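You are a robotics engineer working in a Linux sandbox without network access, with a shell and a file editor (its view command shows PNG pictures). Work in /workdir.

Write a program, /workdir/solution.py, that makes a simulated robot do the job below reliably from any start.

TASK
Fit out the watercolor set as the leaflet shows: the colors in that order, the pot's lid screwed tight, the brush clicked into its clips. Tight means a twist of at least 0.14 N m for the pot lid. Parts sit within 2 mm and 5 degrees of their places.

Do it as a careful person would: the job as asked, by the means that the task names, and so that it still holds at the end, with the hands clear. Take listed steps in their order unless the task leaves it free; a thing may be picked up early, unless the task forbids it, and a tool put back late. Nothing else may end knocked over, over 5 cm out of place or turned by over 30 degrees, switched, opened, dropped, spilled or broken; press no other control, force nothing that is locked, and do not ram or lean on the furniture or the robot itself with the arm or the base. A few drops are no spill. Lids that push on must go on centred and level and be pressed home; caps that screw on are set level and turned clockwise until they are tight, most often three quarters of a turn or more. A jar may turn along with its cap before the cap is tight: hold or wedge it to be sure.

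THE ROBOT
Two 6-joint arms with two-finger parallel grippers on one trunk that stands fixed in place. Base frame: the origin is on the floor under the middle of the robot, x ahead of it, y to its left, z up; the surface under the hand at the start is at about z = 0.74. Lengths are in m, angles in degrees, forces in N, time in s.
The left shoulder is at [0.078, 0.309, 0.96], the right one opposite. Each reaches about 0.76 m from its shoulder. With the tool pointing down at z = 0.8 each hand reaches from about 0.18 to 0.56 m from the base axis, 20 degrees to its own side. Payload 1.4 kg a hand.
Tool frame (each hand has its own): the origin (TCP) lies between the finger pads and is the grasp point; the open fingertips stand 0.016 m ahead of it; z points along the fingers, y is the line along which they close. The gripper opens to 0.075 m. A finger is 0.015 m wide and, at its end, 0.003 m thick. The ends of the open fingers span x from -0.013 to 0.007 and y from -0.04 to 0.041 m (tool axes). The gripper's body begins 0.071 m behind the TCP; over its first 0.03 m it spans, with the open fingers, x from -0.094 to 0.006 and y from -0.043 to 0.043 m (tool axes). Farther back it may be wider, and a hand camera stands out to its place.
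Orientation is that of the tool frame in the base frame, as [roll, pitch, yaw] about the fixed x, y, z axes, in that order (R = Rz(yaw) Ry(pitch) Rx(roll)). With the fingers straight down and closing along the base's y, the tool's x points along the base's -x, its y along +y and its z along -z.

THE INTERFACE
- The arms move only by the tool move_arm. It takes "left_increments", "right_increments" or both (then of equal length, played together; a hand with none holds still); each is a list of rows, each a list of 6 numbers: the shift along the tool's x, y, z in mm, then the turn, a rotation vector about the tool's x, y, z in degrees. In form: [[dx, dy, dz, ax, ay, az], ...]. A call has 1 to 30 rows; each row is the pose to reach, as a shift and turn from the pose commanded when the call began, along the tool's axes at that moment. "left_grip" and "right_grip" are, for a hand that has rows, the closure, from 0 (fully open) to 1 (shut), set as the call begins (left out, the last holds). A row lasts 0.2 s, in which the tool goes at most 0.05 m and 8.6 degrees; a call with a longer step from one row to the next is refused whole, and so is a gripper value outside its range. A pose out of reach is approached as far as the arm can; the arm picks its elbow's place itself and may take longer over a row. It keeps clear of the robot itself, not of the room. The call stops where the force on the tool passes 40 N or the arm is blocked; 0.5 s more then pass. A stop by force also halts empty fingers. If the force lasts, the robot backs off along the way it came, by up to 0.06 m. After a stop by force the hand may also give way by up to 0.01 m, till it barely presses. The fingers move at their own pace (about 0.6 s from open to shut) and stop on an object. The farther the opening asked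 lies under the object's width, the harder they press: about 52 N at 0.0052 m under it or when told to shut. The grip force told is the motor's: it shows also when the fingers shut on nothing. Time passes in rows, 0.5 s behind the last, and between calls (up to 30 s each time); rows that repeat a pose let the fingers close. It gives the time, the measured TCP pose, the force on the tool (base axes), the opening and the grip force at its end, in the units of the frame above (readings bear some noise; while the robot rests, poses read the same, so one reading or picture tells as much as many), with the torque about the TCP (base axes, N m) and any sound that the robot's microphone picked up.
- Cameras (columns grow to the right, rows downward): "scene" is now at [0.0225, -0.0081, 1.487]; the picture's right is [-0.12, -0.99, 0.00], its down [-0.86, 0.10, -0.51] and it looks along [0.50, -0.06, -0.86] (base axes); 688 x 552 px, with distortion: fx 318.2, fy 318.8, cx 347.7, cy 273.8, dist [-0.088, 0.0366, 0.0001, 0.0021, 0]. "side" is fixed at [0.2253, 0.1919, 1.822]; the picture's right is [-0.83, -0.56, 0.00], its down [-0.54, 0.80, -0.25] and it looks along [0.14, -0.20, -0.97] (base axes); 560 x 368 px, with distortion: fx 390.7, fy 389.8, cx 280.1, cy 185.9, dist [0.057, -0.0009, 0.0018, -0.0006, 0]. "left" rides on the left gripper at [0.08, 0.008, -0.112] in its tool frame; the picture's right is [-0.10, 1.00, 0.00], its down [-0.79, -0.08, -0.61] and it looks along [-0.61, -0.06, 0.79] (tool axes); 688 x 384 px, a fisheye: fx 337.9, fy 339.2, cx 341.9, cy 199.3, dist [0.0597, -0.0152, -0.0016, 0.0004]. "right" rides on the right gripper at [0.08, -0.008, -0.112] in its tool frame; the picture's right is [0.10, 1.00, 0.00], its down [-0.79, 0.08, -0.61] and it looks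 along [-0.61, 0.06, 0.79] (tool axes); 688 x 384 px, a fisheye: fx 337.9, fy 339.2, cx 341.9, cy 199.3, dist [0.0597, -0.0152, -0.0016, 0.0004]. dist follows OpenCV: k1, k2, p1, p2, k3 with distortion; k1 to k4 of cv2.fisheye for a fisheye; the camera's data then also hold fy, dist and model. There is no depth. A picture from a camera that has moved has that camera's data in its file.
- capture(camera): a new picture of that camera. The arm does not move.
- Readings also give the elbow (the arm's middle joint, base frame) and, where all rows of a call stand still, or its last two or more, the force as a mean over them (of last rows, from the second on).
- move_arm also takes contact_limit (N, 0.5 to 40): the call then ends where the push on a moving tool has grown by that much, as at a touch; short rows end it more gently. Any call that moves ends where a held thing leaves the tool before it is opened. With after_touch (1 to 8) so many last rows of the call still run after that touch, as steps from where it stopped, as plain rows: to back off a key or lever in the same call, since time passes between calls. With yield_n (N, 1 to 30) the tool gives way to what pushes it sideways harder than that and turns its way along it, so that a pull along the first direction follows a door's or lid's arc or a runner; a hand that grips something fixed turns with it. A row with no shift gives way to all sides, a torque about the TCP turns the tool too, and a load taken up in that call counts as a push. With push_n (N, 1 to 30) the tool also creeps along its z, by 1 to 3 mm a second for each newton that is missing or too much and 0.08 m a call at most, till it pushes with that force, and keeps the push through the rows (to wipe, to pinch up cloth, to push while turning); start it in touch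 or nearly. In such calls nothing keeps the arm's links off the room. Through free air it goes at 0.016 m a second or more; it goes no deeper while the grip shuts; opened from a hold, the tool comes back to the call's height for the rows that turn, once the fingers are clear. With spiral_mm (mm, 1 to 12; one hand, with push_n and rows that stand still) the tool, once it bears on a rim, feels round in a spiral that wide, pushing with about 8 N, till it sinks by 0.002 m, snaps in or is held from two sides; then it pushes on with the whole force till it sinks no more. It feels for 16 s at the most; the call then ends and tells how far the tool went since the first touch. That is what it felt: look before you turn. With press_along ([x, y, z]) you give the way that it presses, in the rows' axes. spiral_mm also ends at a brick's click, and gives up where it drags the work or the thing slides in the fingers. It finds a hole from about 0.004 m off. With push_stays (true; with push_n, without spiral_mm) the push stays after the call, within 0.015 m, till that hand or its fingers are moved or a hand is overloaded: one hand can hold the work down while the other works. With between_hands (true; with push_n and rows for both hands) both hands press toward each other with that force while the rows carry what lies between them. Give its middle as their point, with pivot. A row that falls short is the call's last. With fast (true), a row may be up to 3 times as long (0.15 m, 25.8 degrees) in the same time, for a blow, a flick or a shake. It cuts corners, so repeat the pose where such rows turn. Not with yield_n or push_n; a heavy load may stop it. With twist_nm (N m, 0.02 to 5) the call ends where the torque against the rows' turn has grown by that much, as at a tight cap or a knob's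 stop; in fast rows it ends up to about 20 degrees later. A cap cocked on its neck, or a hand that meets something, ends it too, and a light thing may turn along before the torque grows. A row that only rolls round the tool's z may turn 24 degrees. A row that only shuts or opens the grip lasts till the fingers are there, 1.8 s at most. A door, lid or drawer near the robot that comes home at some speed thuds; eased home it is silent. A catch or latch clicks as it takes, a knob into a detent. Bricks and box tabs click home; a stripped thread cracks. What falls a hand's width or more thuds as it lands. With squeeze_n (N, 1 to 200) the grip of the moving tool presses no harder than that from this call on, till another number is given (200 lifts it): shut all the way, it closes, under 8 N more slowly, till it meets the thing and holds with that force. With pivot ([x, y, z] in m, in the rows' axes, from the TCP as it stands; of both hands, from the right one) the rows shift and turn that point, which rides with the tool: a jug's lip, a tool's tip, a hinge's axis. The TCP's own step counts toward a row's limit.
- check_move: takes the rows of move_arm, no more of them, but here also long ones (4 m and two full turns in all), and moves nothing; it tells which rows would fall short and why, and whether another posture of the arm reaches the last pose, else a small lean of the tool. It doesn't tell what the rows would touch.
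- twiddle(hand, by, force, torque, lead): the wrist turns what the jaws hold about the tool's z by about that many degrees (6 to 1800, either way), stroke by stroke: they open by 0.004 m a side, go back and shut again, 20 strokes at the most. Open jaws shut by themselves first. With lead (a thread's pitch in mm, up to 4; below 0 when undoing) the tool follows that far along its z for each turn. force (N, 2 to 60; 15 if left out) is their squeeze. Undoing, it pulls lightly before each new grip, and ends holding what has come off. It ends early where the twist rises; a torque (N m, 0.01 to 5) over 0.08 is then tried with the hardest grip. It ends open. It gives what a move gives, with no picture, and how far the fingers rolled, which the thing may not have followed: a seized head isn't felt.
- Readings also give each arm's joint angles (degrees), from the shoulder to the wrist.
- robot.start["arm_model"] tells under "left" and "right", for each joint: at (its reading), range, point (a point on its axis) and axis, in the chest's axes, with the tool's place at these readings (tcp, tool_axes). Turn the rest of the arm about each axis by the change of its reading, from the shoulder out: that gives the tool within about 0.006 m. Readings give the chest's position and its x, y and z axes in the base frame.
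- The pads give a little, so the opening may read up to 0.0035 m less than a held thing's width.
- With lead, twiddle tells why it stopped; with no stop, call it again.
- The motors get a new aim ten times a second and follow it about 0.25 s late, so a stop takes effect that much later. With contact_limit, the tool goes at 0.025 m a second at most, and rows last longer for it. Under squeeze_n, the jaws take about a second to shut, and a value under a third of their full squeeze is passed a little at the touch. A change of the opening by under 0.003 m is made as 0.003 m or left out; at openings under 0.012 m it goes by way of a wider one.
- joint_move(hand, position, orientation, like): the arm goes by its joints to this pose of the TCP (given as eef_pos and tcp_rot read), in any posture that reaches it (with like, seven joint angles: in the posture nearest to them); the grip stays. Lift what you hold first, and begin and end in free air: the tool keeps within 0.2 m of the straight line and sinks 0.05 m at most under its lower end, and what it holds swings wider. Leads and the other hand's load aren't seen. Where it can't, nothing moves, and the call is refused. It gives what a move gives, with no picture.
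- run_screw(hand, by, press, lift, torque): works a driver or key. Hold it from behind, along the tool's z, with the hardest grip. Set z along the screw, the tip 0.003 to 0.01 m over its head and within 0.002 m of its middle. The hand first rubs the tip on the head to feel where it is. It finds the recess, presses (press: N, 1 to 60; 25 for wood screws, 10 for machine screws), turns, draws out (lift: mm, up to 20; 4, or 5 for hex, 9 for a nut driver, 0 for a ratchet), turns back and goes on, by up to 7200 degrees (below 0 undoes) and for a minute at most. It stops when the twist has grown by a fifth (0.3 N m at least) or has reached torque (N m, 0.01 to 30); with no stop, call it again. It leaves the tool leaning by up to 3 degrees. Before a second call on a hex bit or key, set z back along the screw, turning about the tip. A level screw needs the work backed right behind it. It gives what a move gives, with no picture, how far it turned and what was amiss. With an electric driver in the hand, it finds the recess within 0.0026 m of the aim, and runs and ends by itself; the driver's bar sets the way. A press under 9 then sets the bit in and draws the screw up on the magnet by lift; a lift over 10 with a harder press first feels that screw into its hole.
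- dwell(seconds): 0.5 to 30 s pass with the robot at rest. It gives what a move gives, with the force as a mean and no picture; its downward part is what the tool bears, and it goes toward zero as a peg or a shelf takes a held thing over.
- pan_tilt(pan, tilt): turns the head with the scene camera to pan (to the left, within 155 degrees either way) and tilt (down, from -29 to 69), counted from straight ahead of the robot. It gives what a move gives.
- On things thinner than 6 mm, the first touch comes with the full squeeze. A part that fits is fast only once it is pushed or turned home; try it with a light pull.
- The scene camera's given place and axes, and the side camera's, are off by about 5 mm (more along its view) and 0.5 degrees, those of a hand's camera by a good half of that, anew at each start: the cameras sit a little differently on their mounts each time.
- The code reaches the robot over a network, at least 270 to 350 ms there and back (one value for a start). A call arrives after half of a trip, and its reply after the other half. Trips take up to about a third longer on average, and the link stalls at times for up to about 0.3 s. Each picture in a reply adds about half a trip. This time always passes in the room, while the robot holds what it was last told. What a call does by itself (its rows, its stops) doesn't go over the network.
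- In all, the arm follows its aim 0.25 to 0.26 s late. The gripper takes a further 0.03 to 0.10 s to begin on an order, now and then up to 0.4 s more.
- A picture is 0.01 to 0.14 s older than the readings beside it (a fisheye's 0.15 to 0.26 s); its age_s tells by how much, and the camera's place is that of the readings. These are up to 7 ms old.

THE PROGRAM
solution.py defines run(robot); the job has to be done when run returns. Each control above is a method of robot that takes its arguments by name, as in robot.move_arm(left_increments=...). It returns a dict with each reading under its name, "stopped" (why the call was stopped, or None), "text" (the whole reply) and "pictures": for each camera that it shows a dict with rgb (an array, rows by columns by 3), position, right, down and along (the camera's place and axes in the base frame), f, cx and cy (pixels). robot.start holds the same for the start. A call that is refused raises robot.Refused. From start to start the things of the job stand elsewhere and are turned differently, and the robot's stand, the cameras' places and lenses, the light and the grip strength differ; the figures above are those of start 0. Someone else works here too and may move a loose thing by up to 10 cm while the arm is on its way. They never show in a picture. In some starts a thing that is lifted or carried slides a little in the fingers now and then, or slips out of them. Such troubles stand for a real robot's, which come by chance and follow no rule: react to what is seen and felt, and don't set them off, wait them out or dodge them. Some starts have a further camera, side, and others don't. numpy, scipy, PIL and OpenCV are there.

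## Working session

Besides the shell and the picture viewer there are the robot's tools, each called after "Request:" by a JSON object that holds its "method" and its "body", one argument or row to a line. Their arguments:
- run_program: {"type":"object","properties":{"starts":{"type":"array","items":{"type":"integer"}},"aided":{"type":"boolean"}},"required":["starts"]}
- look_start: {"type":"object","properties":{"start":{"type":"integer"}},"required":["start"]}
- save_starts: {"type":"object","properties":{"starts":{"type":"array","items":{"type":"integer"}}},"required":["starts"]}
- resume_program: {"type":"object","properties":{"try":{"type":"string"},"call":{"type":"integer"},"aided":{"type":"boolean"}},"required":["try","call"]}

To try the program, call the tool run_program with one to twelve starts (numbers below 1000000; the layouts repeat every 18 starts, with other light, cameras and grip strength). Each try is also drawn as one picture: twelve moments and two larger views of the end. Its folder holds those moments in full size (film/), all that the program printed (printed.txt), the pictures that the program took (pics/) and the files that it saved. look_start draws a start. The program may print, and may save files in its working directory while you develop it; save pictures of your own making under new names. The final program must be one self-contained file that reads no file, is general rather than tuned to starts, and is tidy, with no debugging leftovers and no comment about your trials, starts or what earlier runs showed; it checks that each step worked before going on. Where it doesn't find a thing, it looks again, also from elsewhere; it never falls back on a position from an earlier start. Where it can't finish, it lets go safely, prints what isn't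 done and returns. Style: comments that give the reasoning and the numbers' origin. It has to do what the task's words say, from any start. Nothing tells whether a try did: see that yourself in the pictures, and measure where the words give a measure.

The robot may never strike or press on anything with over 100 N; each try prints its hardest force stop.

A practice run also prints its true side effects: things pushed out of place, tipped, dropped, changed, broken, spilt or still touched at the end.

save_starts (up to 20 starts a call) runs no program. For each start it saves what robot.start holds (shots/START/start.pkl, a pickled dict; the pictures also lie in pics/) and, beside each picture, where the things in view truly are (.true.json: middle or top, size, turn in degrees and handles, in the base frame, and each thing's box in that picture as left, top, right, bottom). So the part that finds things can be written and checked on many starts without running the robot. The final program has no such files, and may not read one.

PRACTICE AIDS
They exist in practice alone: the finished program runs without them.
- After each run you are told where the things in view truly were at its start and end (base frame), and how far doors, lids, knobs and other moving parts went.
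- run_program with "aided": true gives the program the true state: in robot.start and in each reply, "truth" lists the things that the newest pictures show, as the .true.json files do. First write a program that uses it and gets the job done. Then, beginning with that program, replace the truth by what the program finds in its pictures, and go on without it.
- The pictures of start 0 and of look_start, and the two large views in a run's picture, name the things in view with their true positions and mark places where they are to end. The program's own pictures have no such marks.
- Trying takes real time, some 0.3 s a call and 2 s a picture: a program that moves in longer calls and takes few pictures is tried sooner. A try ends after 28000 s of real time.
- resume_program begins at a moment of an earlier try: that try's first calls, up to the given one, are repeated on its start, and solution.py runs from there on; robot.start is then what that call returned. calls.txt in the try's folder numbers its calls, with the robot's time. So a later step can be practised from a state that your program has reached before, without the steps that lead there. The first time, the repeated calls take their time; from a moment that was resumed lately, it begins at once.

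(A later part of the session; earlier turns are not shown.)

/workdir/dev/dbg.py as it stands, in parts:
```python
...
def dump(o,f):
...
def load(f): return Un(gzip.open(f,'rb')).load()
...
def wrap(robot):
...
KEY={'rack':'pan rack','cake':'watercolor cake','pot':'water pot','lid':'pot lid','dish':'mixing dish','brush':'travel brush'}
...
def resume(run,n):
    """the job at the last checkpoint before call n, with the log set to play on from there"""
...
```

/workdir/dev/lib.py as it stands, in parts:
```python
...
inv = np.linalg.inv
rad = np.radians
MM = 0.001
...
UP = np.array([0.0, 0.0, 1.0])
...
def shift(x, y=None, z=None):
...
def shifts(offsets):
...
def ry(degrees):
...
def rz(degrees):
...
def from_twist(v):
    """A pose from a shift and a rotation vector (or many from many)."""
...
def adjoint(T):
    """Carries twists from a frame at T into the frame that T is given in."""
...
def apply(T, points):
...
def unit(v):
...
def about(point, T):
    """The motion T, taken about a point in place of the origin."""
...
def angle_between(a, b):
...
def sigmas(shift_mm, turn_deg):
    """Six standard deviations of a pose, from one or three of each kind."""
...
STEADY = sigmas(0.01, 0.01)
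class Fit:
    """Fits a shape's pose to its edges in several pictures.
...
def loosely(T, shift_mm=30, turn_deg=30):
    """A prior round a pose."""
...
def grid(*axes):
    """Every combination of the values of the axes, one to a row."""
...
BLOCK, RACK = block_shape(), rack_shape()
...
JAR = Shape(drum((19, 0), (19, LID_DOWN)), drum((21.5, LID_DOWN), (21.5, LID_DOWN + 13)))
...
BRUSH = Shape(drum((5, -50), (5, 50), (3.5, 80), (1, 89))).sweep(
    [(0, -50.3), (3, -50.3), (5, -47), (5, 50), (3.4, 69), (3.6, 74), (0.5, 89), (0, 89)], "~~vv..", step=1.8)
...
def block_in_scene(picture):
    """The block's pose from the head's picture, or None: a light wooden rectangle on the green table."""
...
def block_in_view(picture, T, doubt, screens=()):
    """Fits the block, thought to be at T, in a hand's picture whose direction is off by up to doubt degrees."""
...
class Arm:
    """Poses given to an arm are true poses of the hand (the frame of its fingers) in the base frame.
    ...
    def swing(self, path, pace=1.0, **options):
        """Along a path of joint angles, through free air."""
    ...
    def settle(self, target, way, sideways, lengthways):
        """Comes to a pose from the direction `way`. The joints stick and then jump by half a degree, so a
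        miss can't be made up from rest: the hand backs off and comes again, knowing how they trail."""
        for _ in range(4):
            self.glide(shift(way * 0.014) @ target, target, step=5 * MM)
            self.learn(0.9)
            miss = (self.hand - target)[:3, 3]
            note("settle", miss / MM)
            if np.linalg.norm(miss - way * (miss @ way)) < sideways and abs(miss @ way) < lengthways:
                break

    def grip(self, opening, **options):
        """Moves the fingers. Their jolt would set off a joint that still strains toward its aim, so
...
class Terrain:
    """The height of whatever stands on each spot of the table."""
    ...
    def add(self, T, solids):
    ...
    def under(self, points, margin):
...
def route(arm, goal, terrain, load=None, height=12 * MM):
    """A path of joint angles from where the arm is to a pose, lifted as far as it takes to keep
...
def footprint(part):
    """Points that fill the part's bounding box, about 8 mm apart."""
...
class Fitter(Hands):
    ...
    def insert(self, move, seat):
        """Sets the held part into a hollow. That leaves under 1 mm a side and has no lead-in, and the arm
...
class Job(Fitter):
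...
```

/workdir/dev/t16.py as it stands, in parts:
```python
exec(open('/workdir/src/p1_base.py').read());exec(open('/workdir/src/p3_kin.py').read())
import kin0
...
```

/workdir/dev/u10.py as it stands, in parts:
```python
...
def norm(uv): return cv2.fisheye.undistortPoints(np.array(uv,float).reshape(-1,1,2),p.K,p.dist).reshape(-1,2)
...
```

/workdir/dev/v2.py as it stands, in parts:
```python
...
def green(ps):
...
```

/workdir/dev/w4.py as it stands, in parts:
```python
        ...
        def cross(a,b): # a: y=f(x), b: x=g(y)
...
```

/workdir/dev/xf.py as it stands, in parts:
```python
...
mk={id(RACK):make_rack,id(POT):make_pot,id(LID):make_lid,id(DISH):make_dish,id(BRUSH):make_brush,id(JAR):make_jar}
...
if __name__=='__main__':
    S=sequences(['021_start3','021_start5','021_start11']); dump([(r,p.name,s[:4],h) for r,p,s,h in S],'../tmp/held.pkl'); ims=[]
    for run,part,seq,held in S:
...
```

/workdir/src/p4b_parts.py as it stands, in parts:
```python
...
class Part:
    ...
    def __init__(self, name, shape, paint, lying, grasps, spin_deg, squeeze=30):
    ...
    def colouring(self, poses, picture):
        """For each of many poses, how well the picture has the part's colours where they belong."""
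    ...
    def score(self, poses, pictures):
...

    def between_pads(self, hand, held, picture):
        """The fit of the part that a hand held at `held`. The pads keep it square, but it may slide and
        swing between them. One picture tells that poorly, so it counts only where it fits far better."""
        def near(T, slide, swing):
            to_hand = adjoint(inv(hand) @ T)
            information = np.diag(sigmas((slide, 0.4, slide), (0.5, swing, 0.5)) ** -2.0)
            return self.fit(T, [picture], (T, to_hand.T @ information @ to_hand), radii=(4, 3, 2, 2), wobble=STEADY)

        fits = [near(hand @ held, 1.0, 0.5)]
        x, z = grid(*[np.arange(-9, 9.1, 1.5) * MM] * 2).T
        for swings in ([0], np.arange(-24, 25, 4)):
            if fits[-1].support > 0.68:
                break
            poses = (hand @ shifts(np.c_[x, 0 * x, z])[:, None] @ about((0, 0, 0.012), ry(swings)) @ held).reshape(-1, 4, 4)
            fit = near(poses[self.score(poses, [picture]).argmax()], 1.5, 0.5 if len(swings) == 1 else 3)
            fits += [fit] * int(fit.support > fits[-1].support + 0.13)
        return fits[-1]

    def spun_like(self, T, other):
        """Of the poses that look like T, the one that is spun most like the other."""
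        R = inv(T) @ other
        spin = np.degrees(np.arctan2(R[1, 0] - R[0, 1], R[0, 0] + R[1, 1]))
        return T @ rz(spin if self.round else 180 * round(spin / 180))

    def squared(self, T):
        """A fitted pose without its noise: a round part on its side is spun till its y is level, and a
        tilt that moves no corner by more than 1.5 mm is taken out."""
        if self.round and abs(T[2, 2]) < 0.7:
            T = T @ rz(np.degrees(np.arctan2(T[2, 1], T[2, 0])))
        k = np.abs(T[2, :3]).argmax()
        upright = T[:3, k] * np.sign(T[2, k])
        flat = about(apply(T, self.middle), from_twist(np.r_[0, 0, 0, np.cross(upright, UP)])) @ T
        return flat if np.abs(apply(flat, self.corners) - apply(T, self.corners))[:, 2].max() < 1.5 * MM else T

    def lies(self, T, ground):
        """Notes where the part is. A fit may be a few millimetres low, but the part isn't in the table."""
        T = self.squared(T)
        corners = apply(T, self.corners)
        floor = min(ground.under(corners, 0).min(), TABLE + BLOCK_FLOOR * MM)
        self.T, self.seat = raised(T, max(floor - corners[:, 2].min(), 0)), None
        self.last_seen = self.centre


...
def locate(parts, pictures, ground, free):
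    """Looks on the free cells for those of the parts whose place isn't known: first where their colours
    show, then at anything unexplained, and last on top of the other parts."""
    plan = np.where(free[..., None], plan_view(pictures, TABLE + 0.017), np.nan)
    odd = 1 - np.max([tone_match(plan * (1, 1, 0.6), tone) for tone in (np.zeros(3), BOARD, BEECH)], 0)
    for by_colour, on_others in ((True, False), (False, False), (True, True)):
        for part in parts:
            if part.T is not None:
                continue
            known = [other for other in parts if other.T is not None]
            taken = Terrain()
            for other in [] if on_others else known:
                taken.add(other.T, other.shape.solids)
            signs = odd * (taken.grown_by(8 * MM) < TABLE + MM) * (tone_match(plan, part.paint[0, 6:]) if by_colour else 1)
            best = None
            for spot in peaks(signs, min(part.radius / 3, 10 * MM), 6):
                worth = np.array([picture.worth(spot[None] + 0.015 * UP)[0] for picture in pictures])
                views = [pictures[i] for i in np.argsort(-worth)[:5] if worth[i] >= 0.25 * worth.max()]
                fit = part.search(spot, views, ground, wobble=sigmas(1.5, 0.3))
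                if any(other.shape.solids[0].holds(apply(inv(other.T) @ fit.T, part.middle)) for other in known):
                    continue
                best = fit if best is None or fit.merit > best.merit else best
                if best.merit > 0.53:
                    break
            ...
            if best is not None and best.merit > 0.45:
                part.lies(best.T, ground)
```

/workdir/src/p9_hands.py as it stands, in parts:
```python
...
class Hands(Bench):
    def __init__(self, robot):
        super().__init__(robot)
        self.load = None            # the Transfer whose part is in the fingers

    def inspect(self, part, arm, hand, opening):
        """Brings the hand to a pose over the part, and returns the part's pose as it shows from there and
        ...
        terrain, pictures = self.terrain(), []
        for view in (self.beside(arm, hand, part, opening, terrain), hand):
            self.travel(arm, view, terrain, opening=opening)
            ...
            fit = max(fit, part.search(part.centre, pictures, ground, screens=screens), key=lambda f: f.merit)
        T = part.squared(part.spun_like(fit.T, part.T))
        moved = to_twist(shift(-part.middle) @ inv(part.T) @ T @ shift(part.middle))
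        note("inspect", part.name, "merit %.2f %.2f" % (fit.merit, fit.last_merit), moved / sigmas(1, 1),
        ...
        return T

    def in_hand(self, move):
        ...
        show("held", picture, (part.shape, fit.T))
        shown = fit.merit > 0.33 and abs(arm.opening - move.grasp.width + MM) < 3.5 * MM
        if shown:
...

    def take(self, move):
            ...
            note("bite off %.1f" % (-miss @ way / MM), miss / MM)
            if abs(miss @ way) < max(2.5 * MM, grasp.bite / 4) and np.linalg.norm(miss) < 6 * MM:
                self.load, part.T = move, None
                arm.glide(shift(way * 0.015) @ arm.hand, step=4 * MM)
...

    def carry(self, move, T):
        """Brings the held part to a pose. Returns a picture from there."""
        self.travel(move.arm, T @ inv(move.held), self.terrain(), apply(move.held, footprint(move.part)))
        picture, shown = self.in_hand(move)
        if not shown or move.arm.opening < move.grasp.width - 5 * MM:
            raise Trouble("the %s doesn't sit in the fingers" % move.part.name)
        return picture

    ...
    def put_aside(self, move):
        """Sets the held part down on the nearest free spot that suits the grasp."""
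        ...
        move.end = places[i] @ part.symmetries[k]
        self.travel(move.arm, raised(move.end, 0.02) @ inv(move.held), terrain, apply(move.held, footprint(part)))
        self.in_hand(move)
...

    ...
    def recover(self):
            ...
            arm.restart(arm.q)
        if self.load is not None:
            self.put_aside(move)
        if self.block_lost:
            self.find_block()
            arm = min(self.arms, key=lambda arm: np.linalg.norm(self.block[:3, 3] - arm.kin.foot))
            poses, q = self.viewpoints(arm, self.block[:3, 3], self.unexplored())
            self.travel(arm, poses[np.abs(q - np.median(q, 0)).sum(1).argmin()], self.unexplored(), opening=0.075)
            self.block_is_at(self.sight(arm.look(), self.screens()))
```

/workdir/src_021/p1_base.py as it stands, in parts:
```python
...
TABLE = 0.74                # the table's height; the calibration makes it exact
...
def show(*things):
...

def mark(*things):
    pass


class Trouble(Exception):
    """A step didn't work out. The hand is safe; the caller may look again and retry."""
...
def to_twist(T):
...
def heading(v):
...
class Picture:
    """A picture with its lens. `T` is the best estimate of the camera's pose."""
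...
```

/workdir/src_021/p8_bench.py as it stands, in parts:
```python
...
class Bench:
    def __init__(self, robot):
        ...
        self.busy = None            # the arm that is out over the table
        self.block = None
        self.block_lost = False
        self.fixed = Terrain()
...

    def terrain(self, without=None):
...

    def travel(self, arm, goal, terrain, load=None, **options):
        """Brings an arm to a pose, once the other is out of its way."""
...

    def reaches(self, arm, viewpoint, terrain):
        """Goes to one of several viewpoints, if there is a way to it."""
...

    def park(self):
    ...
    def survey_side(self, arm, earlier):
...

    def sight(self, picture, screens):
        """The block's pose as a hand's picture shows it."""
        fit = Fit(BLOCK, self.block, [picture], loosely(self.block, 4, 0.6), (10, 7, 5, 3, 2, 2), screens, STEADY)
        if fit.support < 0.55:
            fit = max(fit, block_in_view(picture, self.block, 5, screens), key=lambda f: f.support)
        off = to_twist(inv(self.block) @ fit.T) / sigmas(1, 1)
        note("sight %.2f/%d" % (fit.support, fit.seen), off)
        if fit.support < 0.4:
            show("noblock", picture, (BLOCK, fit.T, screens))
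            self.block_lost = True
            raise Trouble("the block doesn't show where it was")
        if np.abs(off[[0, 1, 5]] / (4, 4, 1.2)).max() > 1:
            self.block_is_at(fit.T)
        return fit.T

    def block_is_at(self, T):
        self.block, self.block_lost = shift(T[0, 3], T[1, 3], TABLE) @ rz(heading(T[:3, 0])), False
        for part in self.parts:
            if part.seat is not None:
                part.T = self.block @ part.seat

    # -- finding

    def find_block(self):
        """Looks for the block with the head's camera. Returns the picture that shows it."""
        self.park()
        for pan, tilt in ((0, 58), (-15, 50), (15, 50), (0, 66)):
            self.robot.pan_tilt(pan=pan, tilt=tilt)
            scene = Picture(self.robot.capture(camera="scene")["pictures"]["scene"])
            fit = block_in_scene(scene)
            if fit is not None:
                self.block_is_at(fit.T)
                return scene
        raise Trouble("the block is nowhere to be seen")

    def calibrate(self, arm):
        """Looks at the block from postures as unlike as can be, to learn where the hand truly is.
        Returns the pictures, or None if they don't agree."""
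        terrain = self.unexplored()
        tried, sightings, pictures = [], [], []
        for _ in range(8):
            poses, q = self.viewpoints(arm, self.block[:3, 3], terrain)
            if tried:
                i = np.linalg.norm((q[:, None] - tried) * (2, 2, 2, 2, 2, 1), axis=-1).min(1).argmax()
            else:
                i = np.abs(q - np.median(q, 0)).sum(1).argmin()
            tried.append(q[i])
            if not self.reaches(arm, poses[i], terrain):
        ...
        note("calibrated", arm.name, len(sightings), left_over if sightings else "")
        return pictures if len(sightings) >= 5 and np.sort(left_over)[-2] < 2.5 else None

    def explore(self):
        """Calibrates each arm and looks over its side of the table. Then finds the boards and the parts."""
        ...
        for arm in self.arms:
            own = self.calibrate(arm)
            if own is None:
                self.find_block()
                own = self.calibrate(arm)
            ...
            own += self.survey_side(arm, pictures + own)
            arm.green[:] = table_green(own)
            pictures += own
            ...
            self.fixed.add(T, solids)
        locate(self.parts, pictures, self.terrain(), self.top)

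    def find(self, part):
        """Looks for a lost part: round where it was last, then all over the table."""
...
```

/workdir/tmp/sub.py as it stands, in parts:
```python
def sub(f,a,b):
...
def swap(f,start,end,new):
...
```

View /workdir/tmp/a.png

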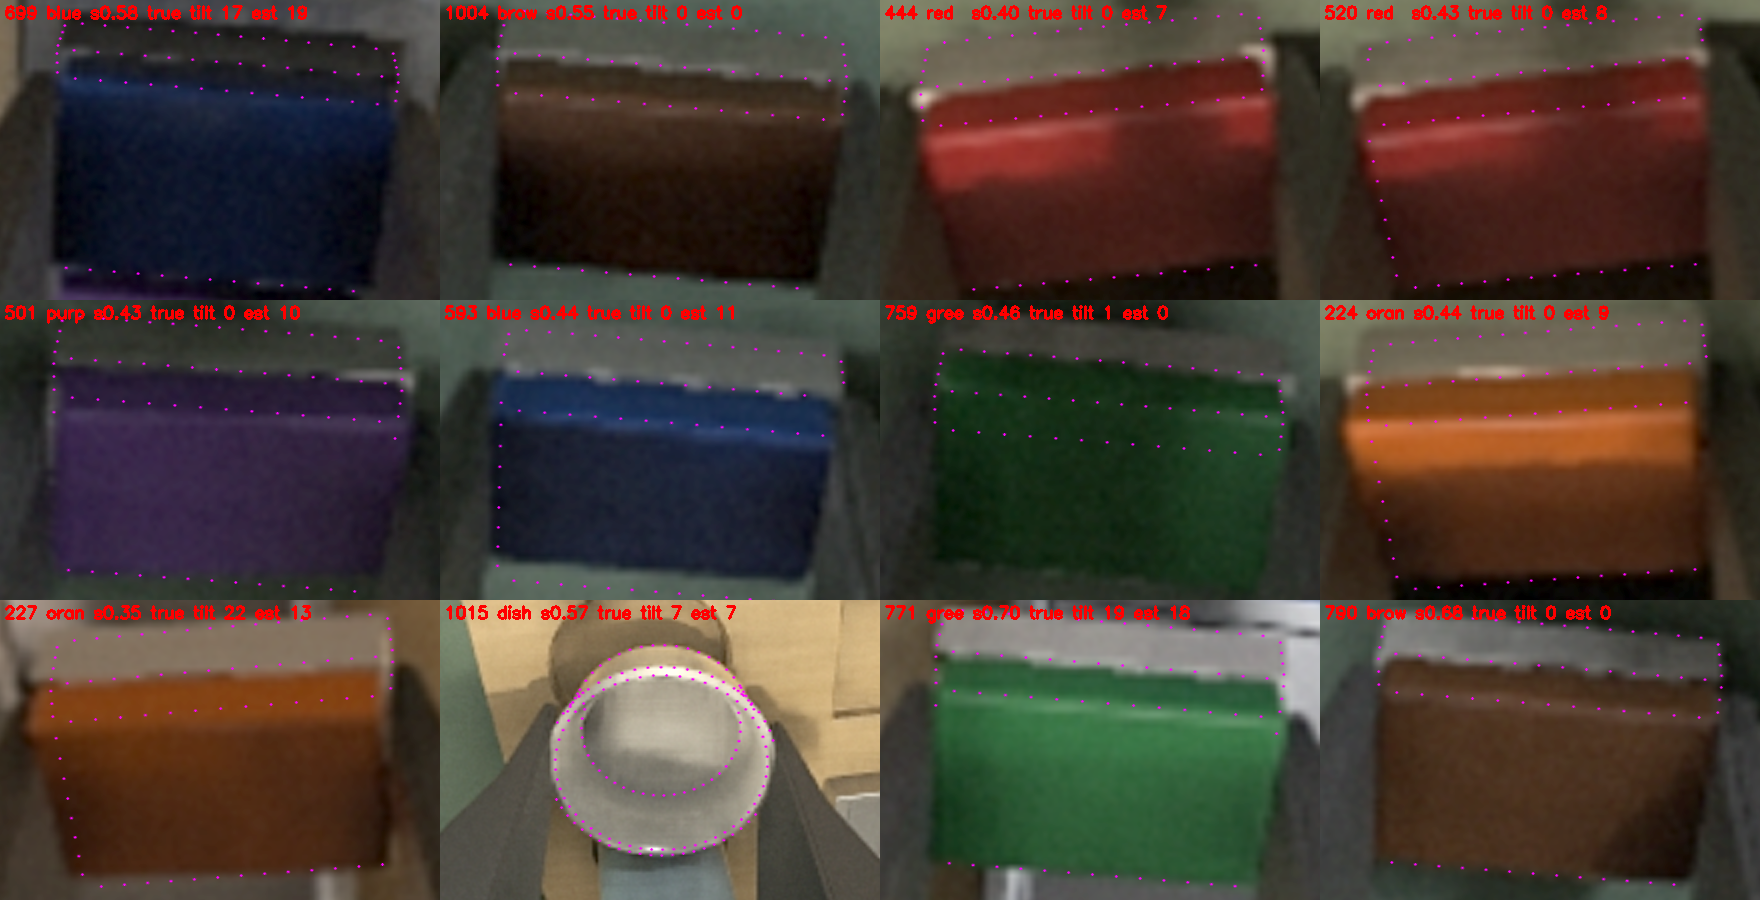

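```bash
cd /workdir; export OMP_NUM_THREADS=1; python - <<'E'
import sys; sys.path.insert(0,'tmp')
from sub import *
swap('p4b_parts.py','    def between_pads(','    def spun_like(','''    def fit_within(self, T, frame, doubt, pictures, **options):
        """A fit near T, which is in doubt by so much along and about the axes of a frame."""
        carried = adjoint(inv(frame) @ T)
        return self.fit(T, pictures, (T, carried.T @ np.diag(doubt ** -2.0) @ carried), radii=(4, 3, 2, 2), **options)

    def levelled(self, fit, pictures, ground, **options):
        """The fit, or one with the part flat if that is about as good: a small part's tilt shows poorly,
        and on even ground it can hardly have any."""
        flat = self.flat(fit.T)
        poses = shifts(grid(*[np.arange(-3, 3.1, 1.5) * MM] * 3)) @ flat
        T = poses[self.score(poses, pictures[:3]).argmax()]
        level = self.fit_within(T, shift(apply(T, self.middle)), sigmas(5, (0.1, 0.1, 5)), pictures, **options)
        even = np.ptp(ground.under(apply(flat, footprint(self)), 3 * MM)) < MM
        return level if level.support > fit.support - (0.15 if even else 0.05) else fit

    def between_pads(self, hand, held, picture):
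        """The fit of the part that a hand held at `held`. The pads keep it square, but it may slide and
        swing between them. One picture tells that poorly, so it counts only where it fits far better."""
        best = self.fit_within(hand @ held, hand, sigmas((1, 0.4, 1), 0.5), [picture], wobble=STEADY)
        x, z = grid(*[np.arange(-6, 6.1, 1.0) * MM] * 2).T
        for swings, enough, margin in (([0], 0.72, 0.07), (np.arange(-12, 13, 4), 0.55, 0.15)):
            if best.support < enough:
                poses = hand @ shifts(np.c_[x, 0 * x, z])[:, None] @ about((0, 0, 0.012), ry(swings)) @ held
                odds = self.score(poses.reshape(-1, 4, 4), [picture]) - np.repeat(x * x + z * z, len(swings)) / (20 * MM) ** 2
                fit = self.fit_within(poses.reshape(-1, 4, 4)[odds.argmax()], hand,
                                      sigmas((1, 0.4, 1), (0.5, 0.5 + max(swings) / 8, 0.5)), [picture], wobble=STEADY)
                best = fit if fit.support > best.support + margin and fit.merit > best.merit else best
        return best

''')
swap('p4b_parts.py','    def squared(','    def lies(','''    def flat(self, T):
        """The pose tipped onto the nearest face. A round part on its side is spun till its y is level."""
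        if self.round and abs(T[2, 2]) < 0.7:
            T = T @ rz(np.degrees(np.arctan2(T[2, 1], T[2, 0])))
        k = np.abs(T[2, :3]).argmax()
        upright = T[:3, k] * np.sign(T[2, k])
        tip = unit(np.cross(upright, UP)) * rad(angle_between(upright, UP))
        return about(apply(T, self.middle), from_twist(np.r_[0, 0, 0, tip])) @ T

    def squared(self, T):
        """A fitted pose without its noise: a tilt that moves no corner by more than 1.5 mm is taken out."""
        flat = self.flat(T)
        T = self.spun_like(T, flat)
        return flat if np.abs(apply(flat, self.corners) - apply(T, self.corners))[:, 2].max() < 1.5 * MM else T

''')
sub('p9_hands.py','''        T = part.squared(part.spun_like(fit.T, part.T))
''','''        fit = part.levelled(fit, pictures, ground, screens=screens)
        T = part.squared(part.spun_like(fit.T, part.T))
''')
sub('p4b_parts.py','''                part.lies(best.T, ground)''','''                part.lies(best.T, ground)''')
E
python build.py; cd dev; python xg.py; cat > xi.py <<'E'
from xf import *
E={}
for run in ('021_start3','021_start5','021_start11'):
    job=resume(run,80); lib.note=lambda *a:None
    for f in sorted(glob.glob('../runs/%s/raw/*_over.pkl'%run)):
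        p,items,tr=load(f); a=load(f.replace('over','aside'))[0]; sh,T,screens=items[0]
        if sh is JAR and int(f.split('/')[-1][:4])>1400: continue
        part=mk[id(sh)]() if id(sh) in mk else max(cakes,key=lambda c:c.colouring(T[None],p)[0])
        key=KEY['pot' if sh is JAR else part.name.split()[-1]]; c=apply(T,part.middle)
        t=[t for t in tr or [] if t['name']==key]; t=min(t,key=lambda t:np.linalg.norm(t['centre']-c)) if t else None
        if not t or np.linalg.norm(t['centre']-c)>.03 or sh is BRUSH: continue
        ground=Terrain(job.fixed.heights).add(job.block,BLOCK.solids)
        for W,s in screens: ground.add(W,[s])
        fit=part.fit(T,[a,p],screens=screens,radii=(3,2,2)); lev=part.levelled(fit,[a,p],ground,screens=screens)
        e0,e1=[angle_between(part.squared(x.T)[:3,2],UP)-t['tilt'] for x in (fit,lev)]
        E.setdefault(part.name.split()[-1],[]).append((abs(e0),abs(e1),lev.merit*100))
        if abs(e0)>3 or abs(e1)>3: print(run,f[-13:-9],part.name,'true',t['tilt'],'err %.0f -> %.0f'%(e0,e1),'support %.2f %.2f'%(fit.support,lev.support),lev is not fit,(apply(lev.T,part.middle)-c)*1e3)
for k,v in E.items(): print(k,len(v),*np.percentile(v,[5,50,90,100],axis=0).T)
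E
python xi.py
```

```text
2297 lines
021_start3 97 rack 0 0.61 [-2.6  0.   0.6  0.1 -0.4 -0.3] tilt err 0
021_start3 501 purple cake 0 0.43 [-0.1 -0.2 -0.2  0.2  0.2 -0.3] tilt err 10
021_start3 504 purple cake 1 0.58 [ 1.9  0.1 -2.   0.2  8.8 -0.5] tilt err 3
021_start3 593 blue cake 0 0.78 [ 0.1  0.2  1.9 -0.  12.4 -0.1] tilt err 2
021_start3 759 green cake 0 0.69 [ 2.3 -0.3  2.9 -0.  -0.3  0.2] tilt err 1
021_start3 885 brown cake 0 0.58 [-0.5  0.   0.5 -0.1  0.2  0.1] tilt err 6
021_start3 893 brown cake 2 0.67 [ 2.5 -0.  -2.8  0.   6.  -0. ] tilt err 0
021_start3 1004 brown cake 0 0.76 [ 0.1  0.   0.1  0.1  5.1 -0.1] tilt err 5
021_start3 1015 brown cake 0 0.69 [ 1.2  0.  -0.1 -0.3 12.3  0.4] tilt err 3
021_start3 1055 pot 0 0.77 [ 2.7 -0.2 -4.4 -0.1  0.  -0. ] tilt err 0
021_start5 643 lid 0 0.52 [ 0.  -0.2 -2.9  0.   0.  -0. ] tilt err 0
021_start11 224 orange cake 0 0.44 [-0.7  0.3  0.1 -0.4  0.2  0.6] tilt err 9
021_start11 227 orange cake 1 0.61 [ 2.2  0.1 -1.6 -0.5  8.5  0.7] tilt err 2
021_start11 329 orange cake 0 0.70 [-0.2 -0.   0.8  0.  -0.3 -0. ] tilt err 6
021_start11 333 orange cake 1 0.61 [ 0.3  0.  -0.4  0.  -0.1 -0. ] tilt err 6
021_start11 338 orange cake 2 0.61 [ 0.2  0.  -0.3 -0.1 -0.   0.1] tilt err 6
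021_start11 343 orange cake 3 0.62 [ 0.1  0.  -0.2 -0.   0.  -0. ] tilt err 6
021_start11 444 red cake 0 0.47 [-2.5  0.2  2.5  0.3  0.2 -0.6] tilt err 8
021_start11 520 red cake 0 0.42 [-0.9  0.2 -0.5 -0.   0.4  0. ] tilt err 8
021_start11 934 dish 1 0.31 [ 1.2 -0.2 -1.1  0.1 -0.4  0. ] tilt err 25
021_start11 940 dish 2 0.26 [ 0.5  0.  -0.6  0.  -0.1  0. ] tilt err 12
021_start11 942 dish 3 0.35 [ 0.1  0.  -0.1  0.   0.1  0. ] tilt err 26
021_start11 965 dish 0 0.63 [ 1.4 -0.1 -3.5 -0.5  0.2  0. ] tilt err 1
021_start11 1037 dish 0 0.63 [ 1.5 -0.2 -3.3  0.1 -0.2  0. ] tilt err 0
rack 19 [0.  0.3 0.9 1.8] [0.1 0.4 0.9 2.7] [54.1 61.2 65.7 67.3] [67.6 72.1 76.8 77.4] [0.  0.2 1.2 1.7]
cake 147 [0.1 0.4 2.8 9.9] [0.1 0.5 1.3 3.8] [55.8 69.9 76.1 81.5] [54.8 70.1 81.  83. ] [0.1 1.  2.8 4.8]
pot 9 [0.1 0.4 1.  1.2] [0.2 0.4 2.9 5.2] [57.7 72.5 77.2 79.4] [57.2 72.4 76.8 77.6] [0.1 0.5 1.2 2.7]
lid 42 [0.1 0.5 0.8 1.3] [0.1 0.4 1.5 2.9] [51.  77.9 81.2 82.2] [38.3 66.8 76.9 80.1] [0.  0.4 1.7 3.3]
potJ 136 [0.1 0.3 0.7 1. ] [0.1 0.2 0.8 2. ] [62.1 74.4 82.3 85.3] [53.8 69.7 76.8 79.7] [0.  0.2 0.5 1.5]
dish 26 [ 0.1  0.4  6.7 26.4] [0.1 1.  1.8 3.7] [31.9 59.2 63.  68.1] [44.8 62.2 67.9 71.2] [0.1 0.8 3.5 7.3]
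brush 8 [0. 0. 0. 0.] [0.1 0.2 0.9 1. ] [70.  80.5 85.  85.3] [54.7 59.  65.2 69.4] [0.2 2.2 4.  4.2]
0.028690376331023774
021_start3 0497 purple cake true 0 err 11 -> 0 support 0.63 0.70 True [-2.3 -0.7  2.8]
021_start3 0589 blue cake true 0 err 13 -> 0 support 0.56 0.75 True [-0.5  1.3 -0.8]
021_start3 0601 blue cake true 0 err 5 -> 0 support 0.75 0.72 True [ 0.6 -1.6  3.5]
021_start3 0754 green cake true 0 err 6 -> 0 support 0.62 0.66 True [-0.5 -0.6  1.3]
021_start3 1011 brown cake true 0 err 10 -> 0 support 0.63 0.77 True [-0.1 -1.8  0.8]
021_start11 0220 orange cake true 0 err 8 -> 0 support 0.64 0.67 True [-2.8 -0.5  3.8]
021_start11 0295 orange cake true 0 err 10 -> 0 support 0.56 0.64 True [-2.  -0.7  1.1]
021_start11 0302 orange cake true 0 err 26 -> 0 support 0.23 0.27 True [-2.2  1.9 -4.3]
021_start11 0439 red cake true 0 err 9 -> 0 support 0.60 0.67 True [-2.3 -0.3  3. ]
021_start11 0470 green cake true 0 err 90 -> 90 support 0.34 0.34 False [-0.   0.4  0.7]
021_start11 0486 red cake true 0 err 14 -> 14 support 0.31 0.31 False [ 0.1 -0.  -0.5]
021_start11 0503 green cake true 0 err 90 -> 90 support 0.27 0.27 True [-0.4 -0.6 -3. ]
021_start11 0515 red cake true 0 err 8 -> 0 support 0.59 0.69 True [-2.4 -0.1  2.8]
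021_start11 0546 green cake true 0 err 90 -> 90 support 0.26 0.29 True [ 0.8 -3.1 -2.9]
021_start11 0609 pink cake true 0 err 6 -> 0 support 0.62 0.80 True [-1.8 -0.9  2.4]
021_start11 0617 pink cake true 0 err 83 -> 90 support 0.29 0.43 True [ 3.4 -3.8 -4.8]
021_start11 0639 pink cake true 0 err 90 -> 90 support 0.33 0.33 True [ 2.1  0.5 -4.9]
021_start11 0653 pink cake true 0 err 95 -> 90 support 0.31 0.31 True [ 4.6 -3.6 -4.7]
021_start11 0674 pink cake true 0 err 77 -> 90 support 0.28 0.43 True [ 5.3 -3.6 -3.6]
021_start11 0691 pink cake true 0 err 20 -> 0 support 0.46 0.81 True [-3.6 -1.6  0.4]
rack 8 [0.  0.  0.2 0.6] [0.  0.  0.2 0.6] [68.3 72.8 77.9 79.9]
cake 98 [ 0.   0.  13.2 95.4] [ 0.   0.   2.5 90. ] [25.  78.6 83.3 87. ]
pot 17 [0. 0. 0. 0.] [0. 0. 0. 0.] [57.6 73.1 77.2 79.9]
lid 22 [0. 0. 0. 0.] [0. 0. 0. 0.] [63.3 80.7 83.7 84.5]
dish 12 [0. 0. 0. 0.] [0. 0. 0. 0.] [59.4 63.5 67.6 70. ]
```

```bash
cd /workdir; export OMP_NUM_THREADS=1; python - <<'E'
import sys; sys.path.insert(0,'tmp')
from sub import *
sub('p4b_parts.py','''        for swings, enough, margin in (([0], 0.72, 0.07), (np.arange(-12, 13, 4), 0.55, 0.15)):
''','''        for most, enough, margin in ((0, 0.72, 0.07), (12, 0.55, 0.15), (32, 0.38, 0.22)):
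            swings = np.arange(-most, most + 1, 4)
''')
sub('p4b_parts.py','''(0.5, 0.5 + max(swings) / 8, 0.5))''','''(0.5, 2 if most else 0.5, 0.5))''')
sub('p9_hands.py','''        shown = fit.merit > 0.33 and abs''','''        shown = min(fit.merit, fit.support) > 0.34 and abs''')
sub('p9_hands.py','''    def __init__(self, robot):
        super().__init__(robot)
        self.load = None            # the Transfer whose part is in the fingers

''','')
sub('p8_bench.py','''        self.block = None
''','''        self.load = None            # the Transfer whose part it holds
        self.block = None
''')
swap('p8_bench.py','    def travel(','    def reaches(','''    def travel(self, arm, goal, terrain, **options):
        """Brings an arm and its load to a pose, once the other arm is out of its way."""
        if self.busy is not arm:
            self.park()
        self.busy = arm
        load = None if self.load is None else apply(self.load.held, footprint(self.load.part))
        arm.swing(route(arm, goal, terrain, load), **options)

''')
sub('p9_hands.py','''self.travel(move.arm, T @ inv(move.held), self.terrain(), apply(move.held, footprint(move.part)))''','''self.travel(move.arm, T @ inv(move.held), self.terrain())''')
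sub('p9_hands.py','''        if not shown or move.arm.opening < move.grasp.width - 5 * MM:
''','''        if not shown:
''')
sub('p9_hands.py','''terrain, apply(move.held, footprint(part)))''','''terrain)''')
swap('p8_bench.py','    def sight(','    def block_is_at(','''    def sight(self, picture, screens):
        """The block's pose as a hand's picture shows it. The arms' errors come to some 3 mm and a degree,
        so a block that shows three times as far off has been moved."""
        fits = []
        for radii in ((10, 7, 5, 3, 2, 2), (4, 3, 2, 2), None):
            fits.append(block_in_view(picture, self.block, 4, screens) if radii is None else
                        Fit(BLOCK, self.block, [picture], loosely(self.block, 4, 0.6), radii, screens, STEADY))
            if fits[-1].support > 0.72:
                break
        fit = max(fits, key=lambda f: f.support)
        off = to_twist(inv(self.block) @ fit.T) / sigmas(1, 1)
        note("sight %.2f/%d" % (fit.support, fit.seen), off)
        if fit.support < 0.5 or np.linalg.norm(off[:3]) > 10 or np.linalg.norm(off[3:]) > 3.5:
            show("noblock", picture, (BLOCK, fit.T, screens))
            self.block_lost = True
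            raise Trouble("the block doesn't show where it was")
        return fit.T

''')
swap('p8_bench.py','    def block_is_at(','    def calibrate(','''    # -- finding

    def find_block(self):
        """Looks for the block with the head's camera. Returns the picture that shows it."""
        self.park()
        for pan, tilt in ((0, 58), (-15, 50), (15, 50), (0, 66)):
            self.robot.pan_tilt(pan=pan, tilt=tilt)
            scene = Picture(self.robot.capture(camera="scene")["pictures"]["scene"])
            fit = block_in_scene(scene)
            if fit is not None:
                break
        else:
            raise Trouble("the block is nowhere to be seen")
        T = shift(fit.T[0, 3], fit.T[1, 3], TABLE) @ rz(heading(fit.T[:3, 0]))
        note("block %.2f" % fit.support, T[:3, 3] / MM, heading(T[:3, 0]))
        show("scene", scene, (BLOCK, T))
        # The arms are calibrated against the first estimate, so that stands unless the block was moved.
        if self.block is None or np.abs(apply(T - self.block, BLOCK.solids[0].corners)).max() > 3.5 * MM:
            self.block = T
            for part in self.parts:
                if part.seat is not None:
                    part.T = T @ part.seat
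        self.block_lost = False
        return scene

''')
sub('p8_bench.py','''        tried, sightings, pictures = [], [], []
''','''        tried, sightings, pictures, arm.errors = [], [], [], Arm.USUAL
''')
swap('p8_bench.py','''            own = self.calibrate(arm)
            if own is None:
                self.find_block()''','''            arm.green[:]''','''            for _ in range(4):
                block, own = self.block, self.calibrate(arm)
                own += self.survey_side(arm, pictures + own) if own else []
                self.find_block()
                if own and self.block is block:
                    break
            else:
                raise Trouble("the %s hand's camera doesn't show the block" % arm.name)
''')
sub('p8_bench.py','''Returns the pictures, or None if they don't agree."""''','''Returns the pictures, or none if they don't agree."""''')
sub('p8_bench.py','''< 2.5 else None''','''< 2.5 else []''')
sub('p8_bench.py','''        locate(self.parts, pictures, self.terrain(), self.top)

''','''        keep("pictures", pictures, self)
        locate(self.parts, pictures, self.terrain(), self.top)

''')
sub('p1_base.py','''def mark(''','''def keep(*things):
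    pass


def mark(''')
swap('p9_hands.py','''        if self.load is not None:
            self.put_aside(move)''',None,'''        if self.block_lost:
            self.find_block()
        if self.load is not None:
            self.put_aside(move)
''')
sub('p9_hands.py','''            if abs(miss @ way) < max(2.5 * MM, grasp.bite / 4) and np.linalg.norm(miss) < 6 * MM:
''','''            if -max(2.5 * MM, grasp.bite / 4) < miss @ way < max(3.5 * MM, grasp.bite / 4) and np.linalg.norm(miss) < 7 * MM:
''')
E
cat >> dev/dbg.py <<'E'
def keep(tag,*things): dump((things,R[0].last.get('truth'),R[0].start.get('truth')),'keep_%04d_%s.pkl'%(R[0].n,tag))
lib.keep=keep
class Capped(BaseException): pass
CAP=[1e9,1e9]; TROUBLES=[0]
_note=note
def note(*w):
    _note(*w)
    if w and w[0]=='TROUBLE': TROUBLES[0]+=1
    if time.time()-T0>CAP[0] or TROUBLES[0]>CAP[1]: CAP[:]=1e9,1e9; raise Capped()
lib.note=note
def guarded(f,seconds=1e9,troubles=1e9):
    CAP[:]=seconds,troubles
    try: f()
    except Capped: note('CAPPED')
    except Exception: note('CRASH',traceback.format_exc())
    note('END real %.0f'%(time.time()-T0))
E
python build.py; cat > solution.py <<'E'
import sys; sys.path.insert(0,'/workdir/dev')
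from dbg import *
def run(robot):
    def go():
        job=Job(wrap(robot)); job.explore()
        mark(job,'explored')
    guarded(go,900)
E
```

```text
2306 lines
```

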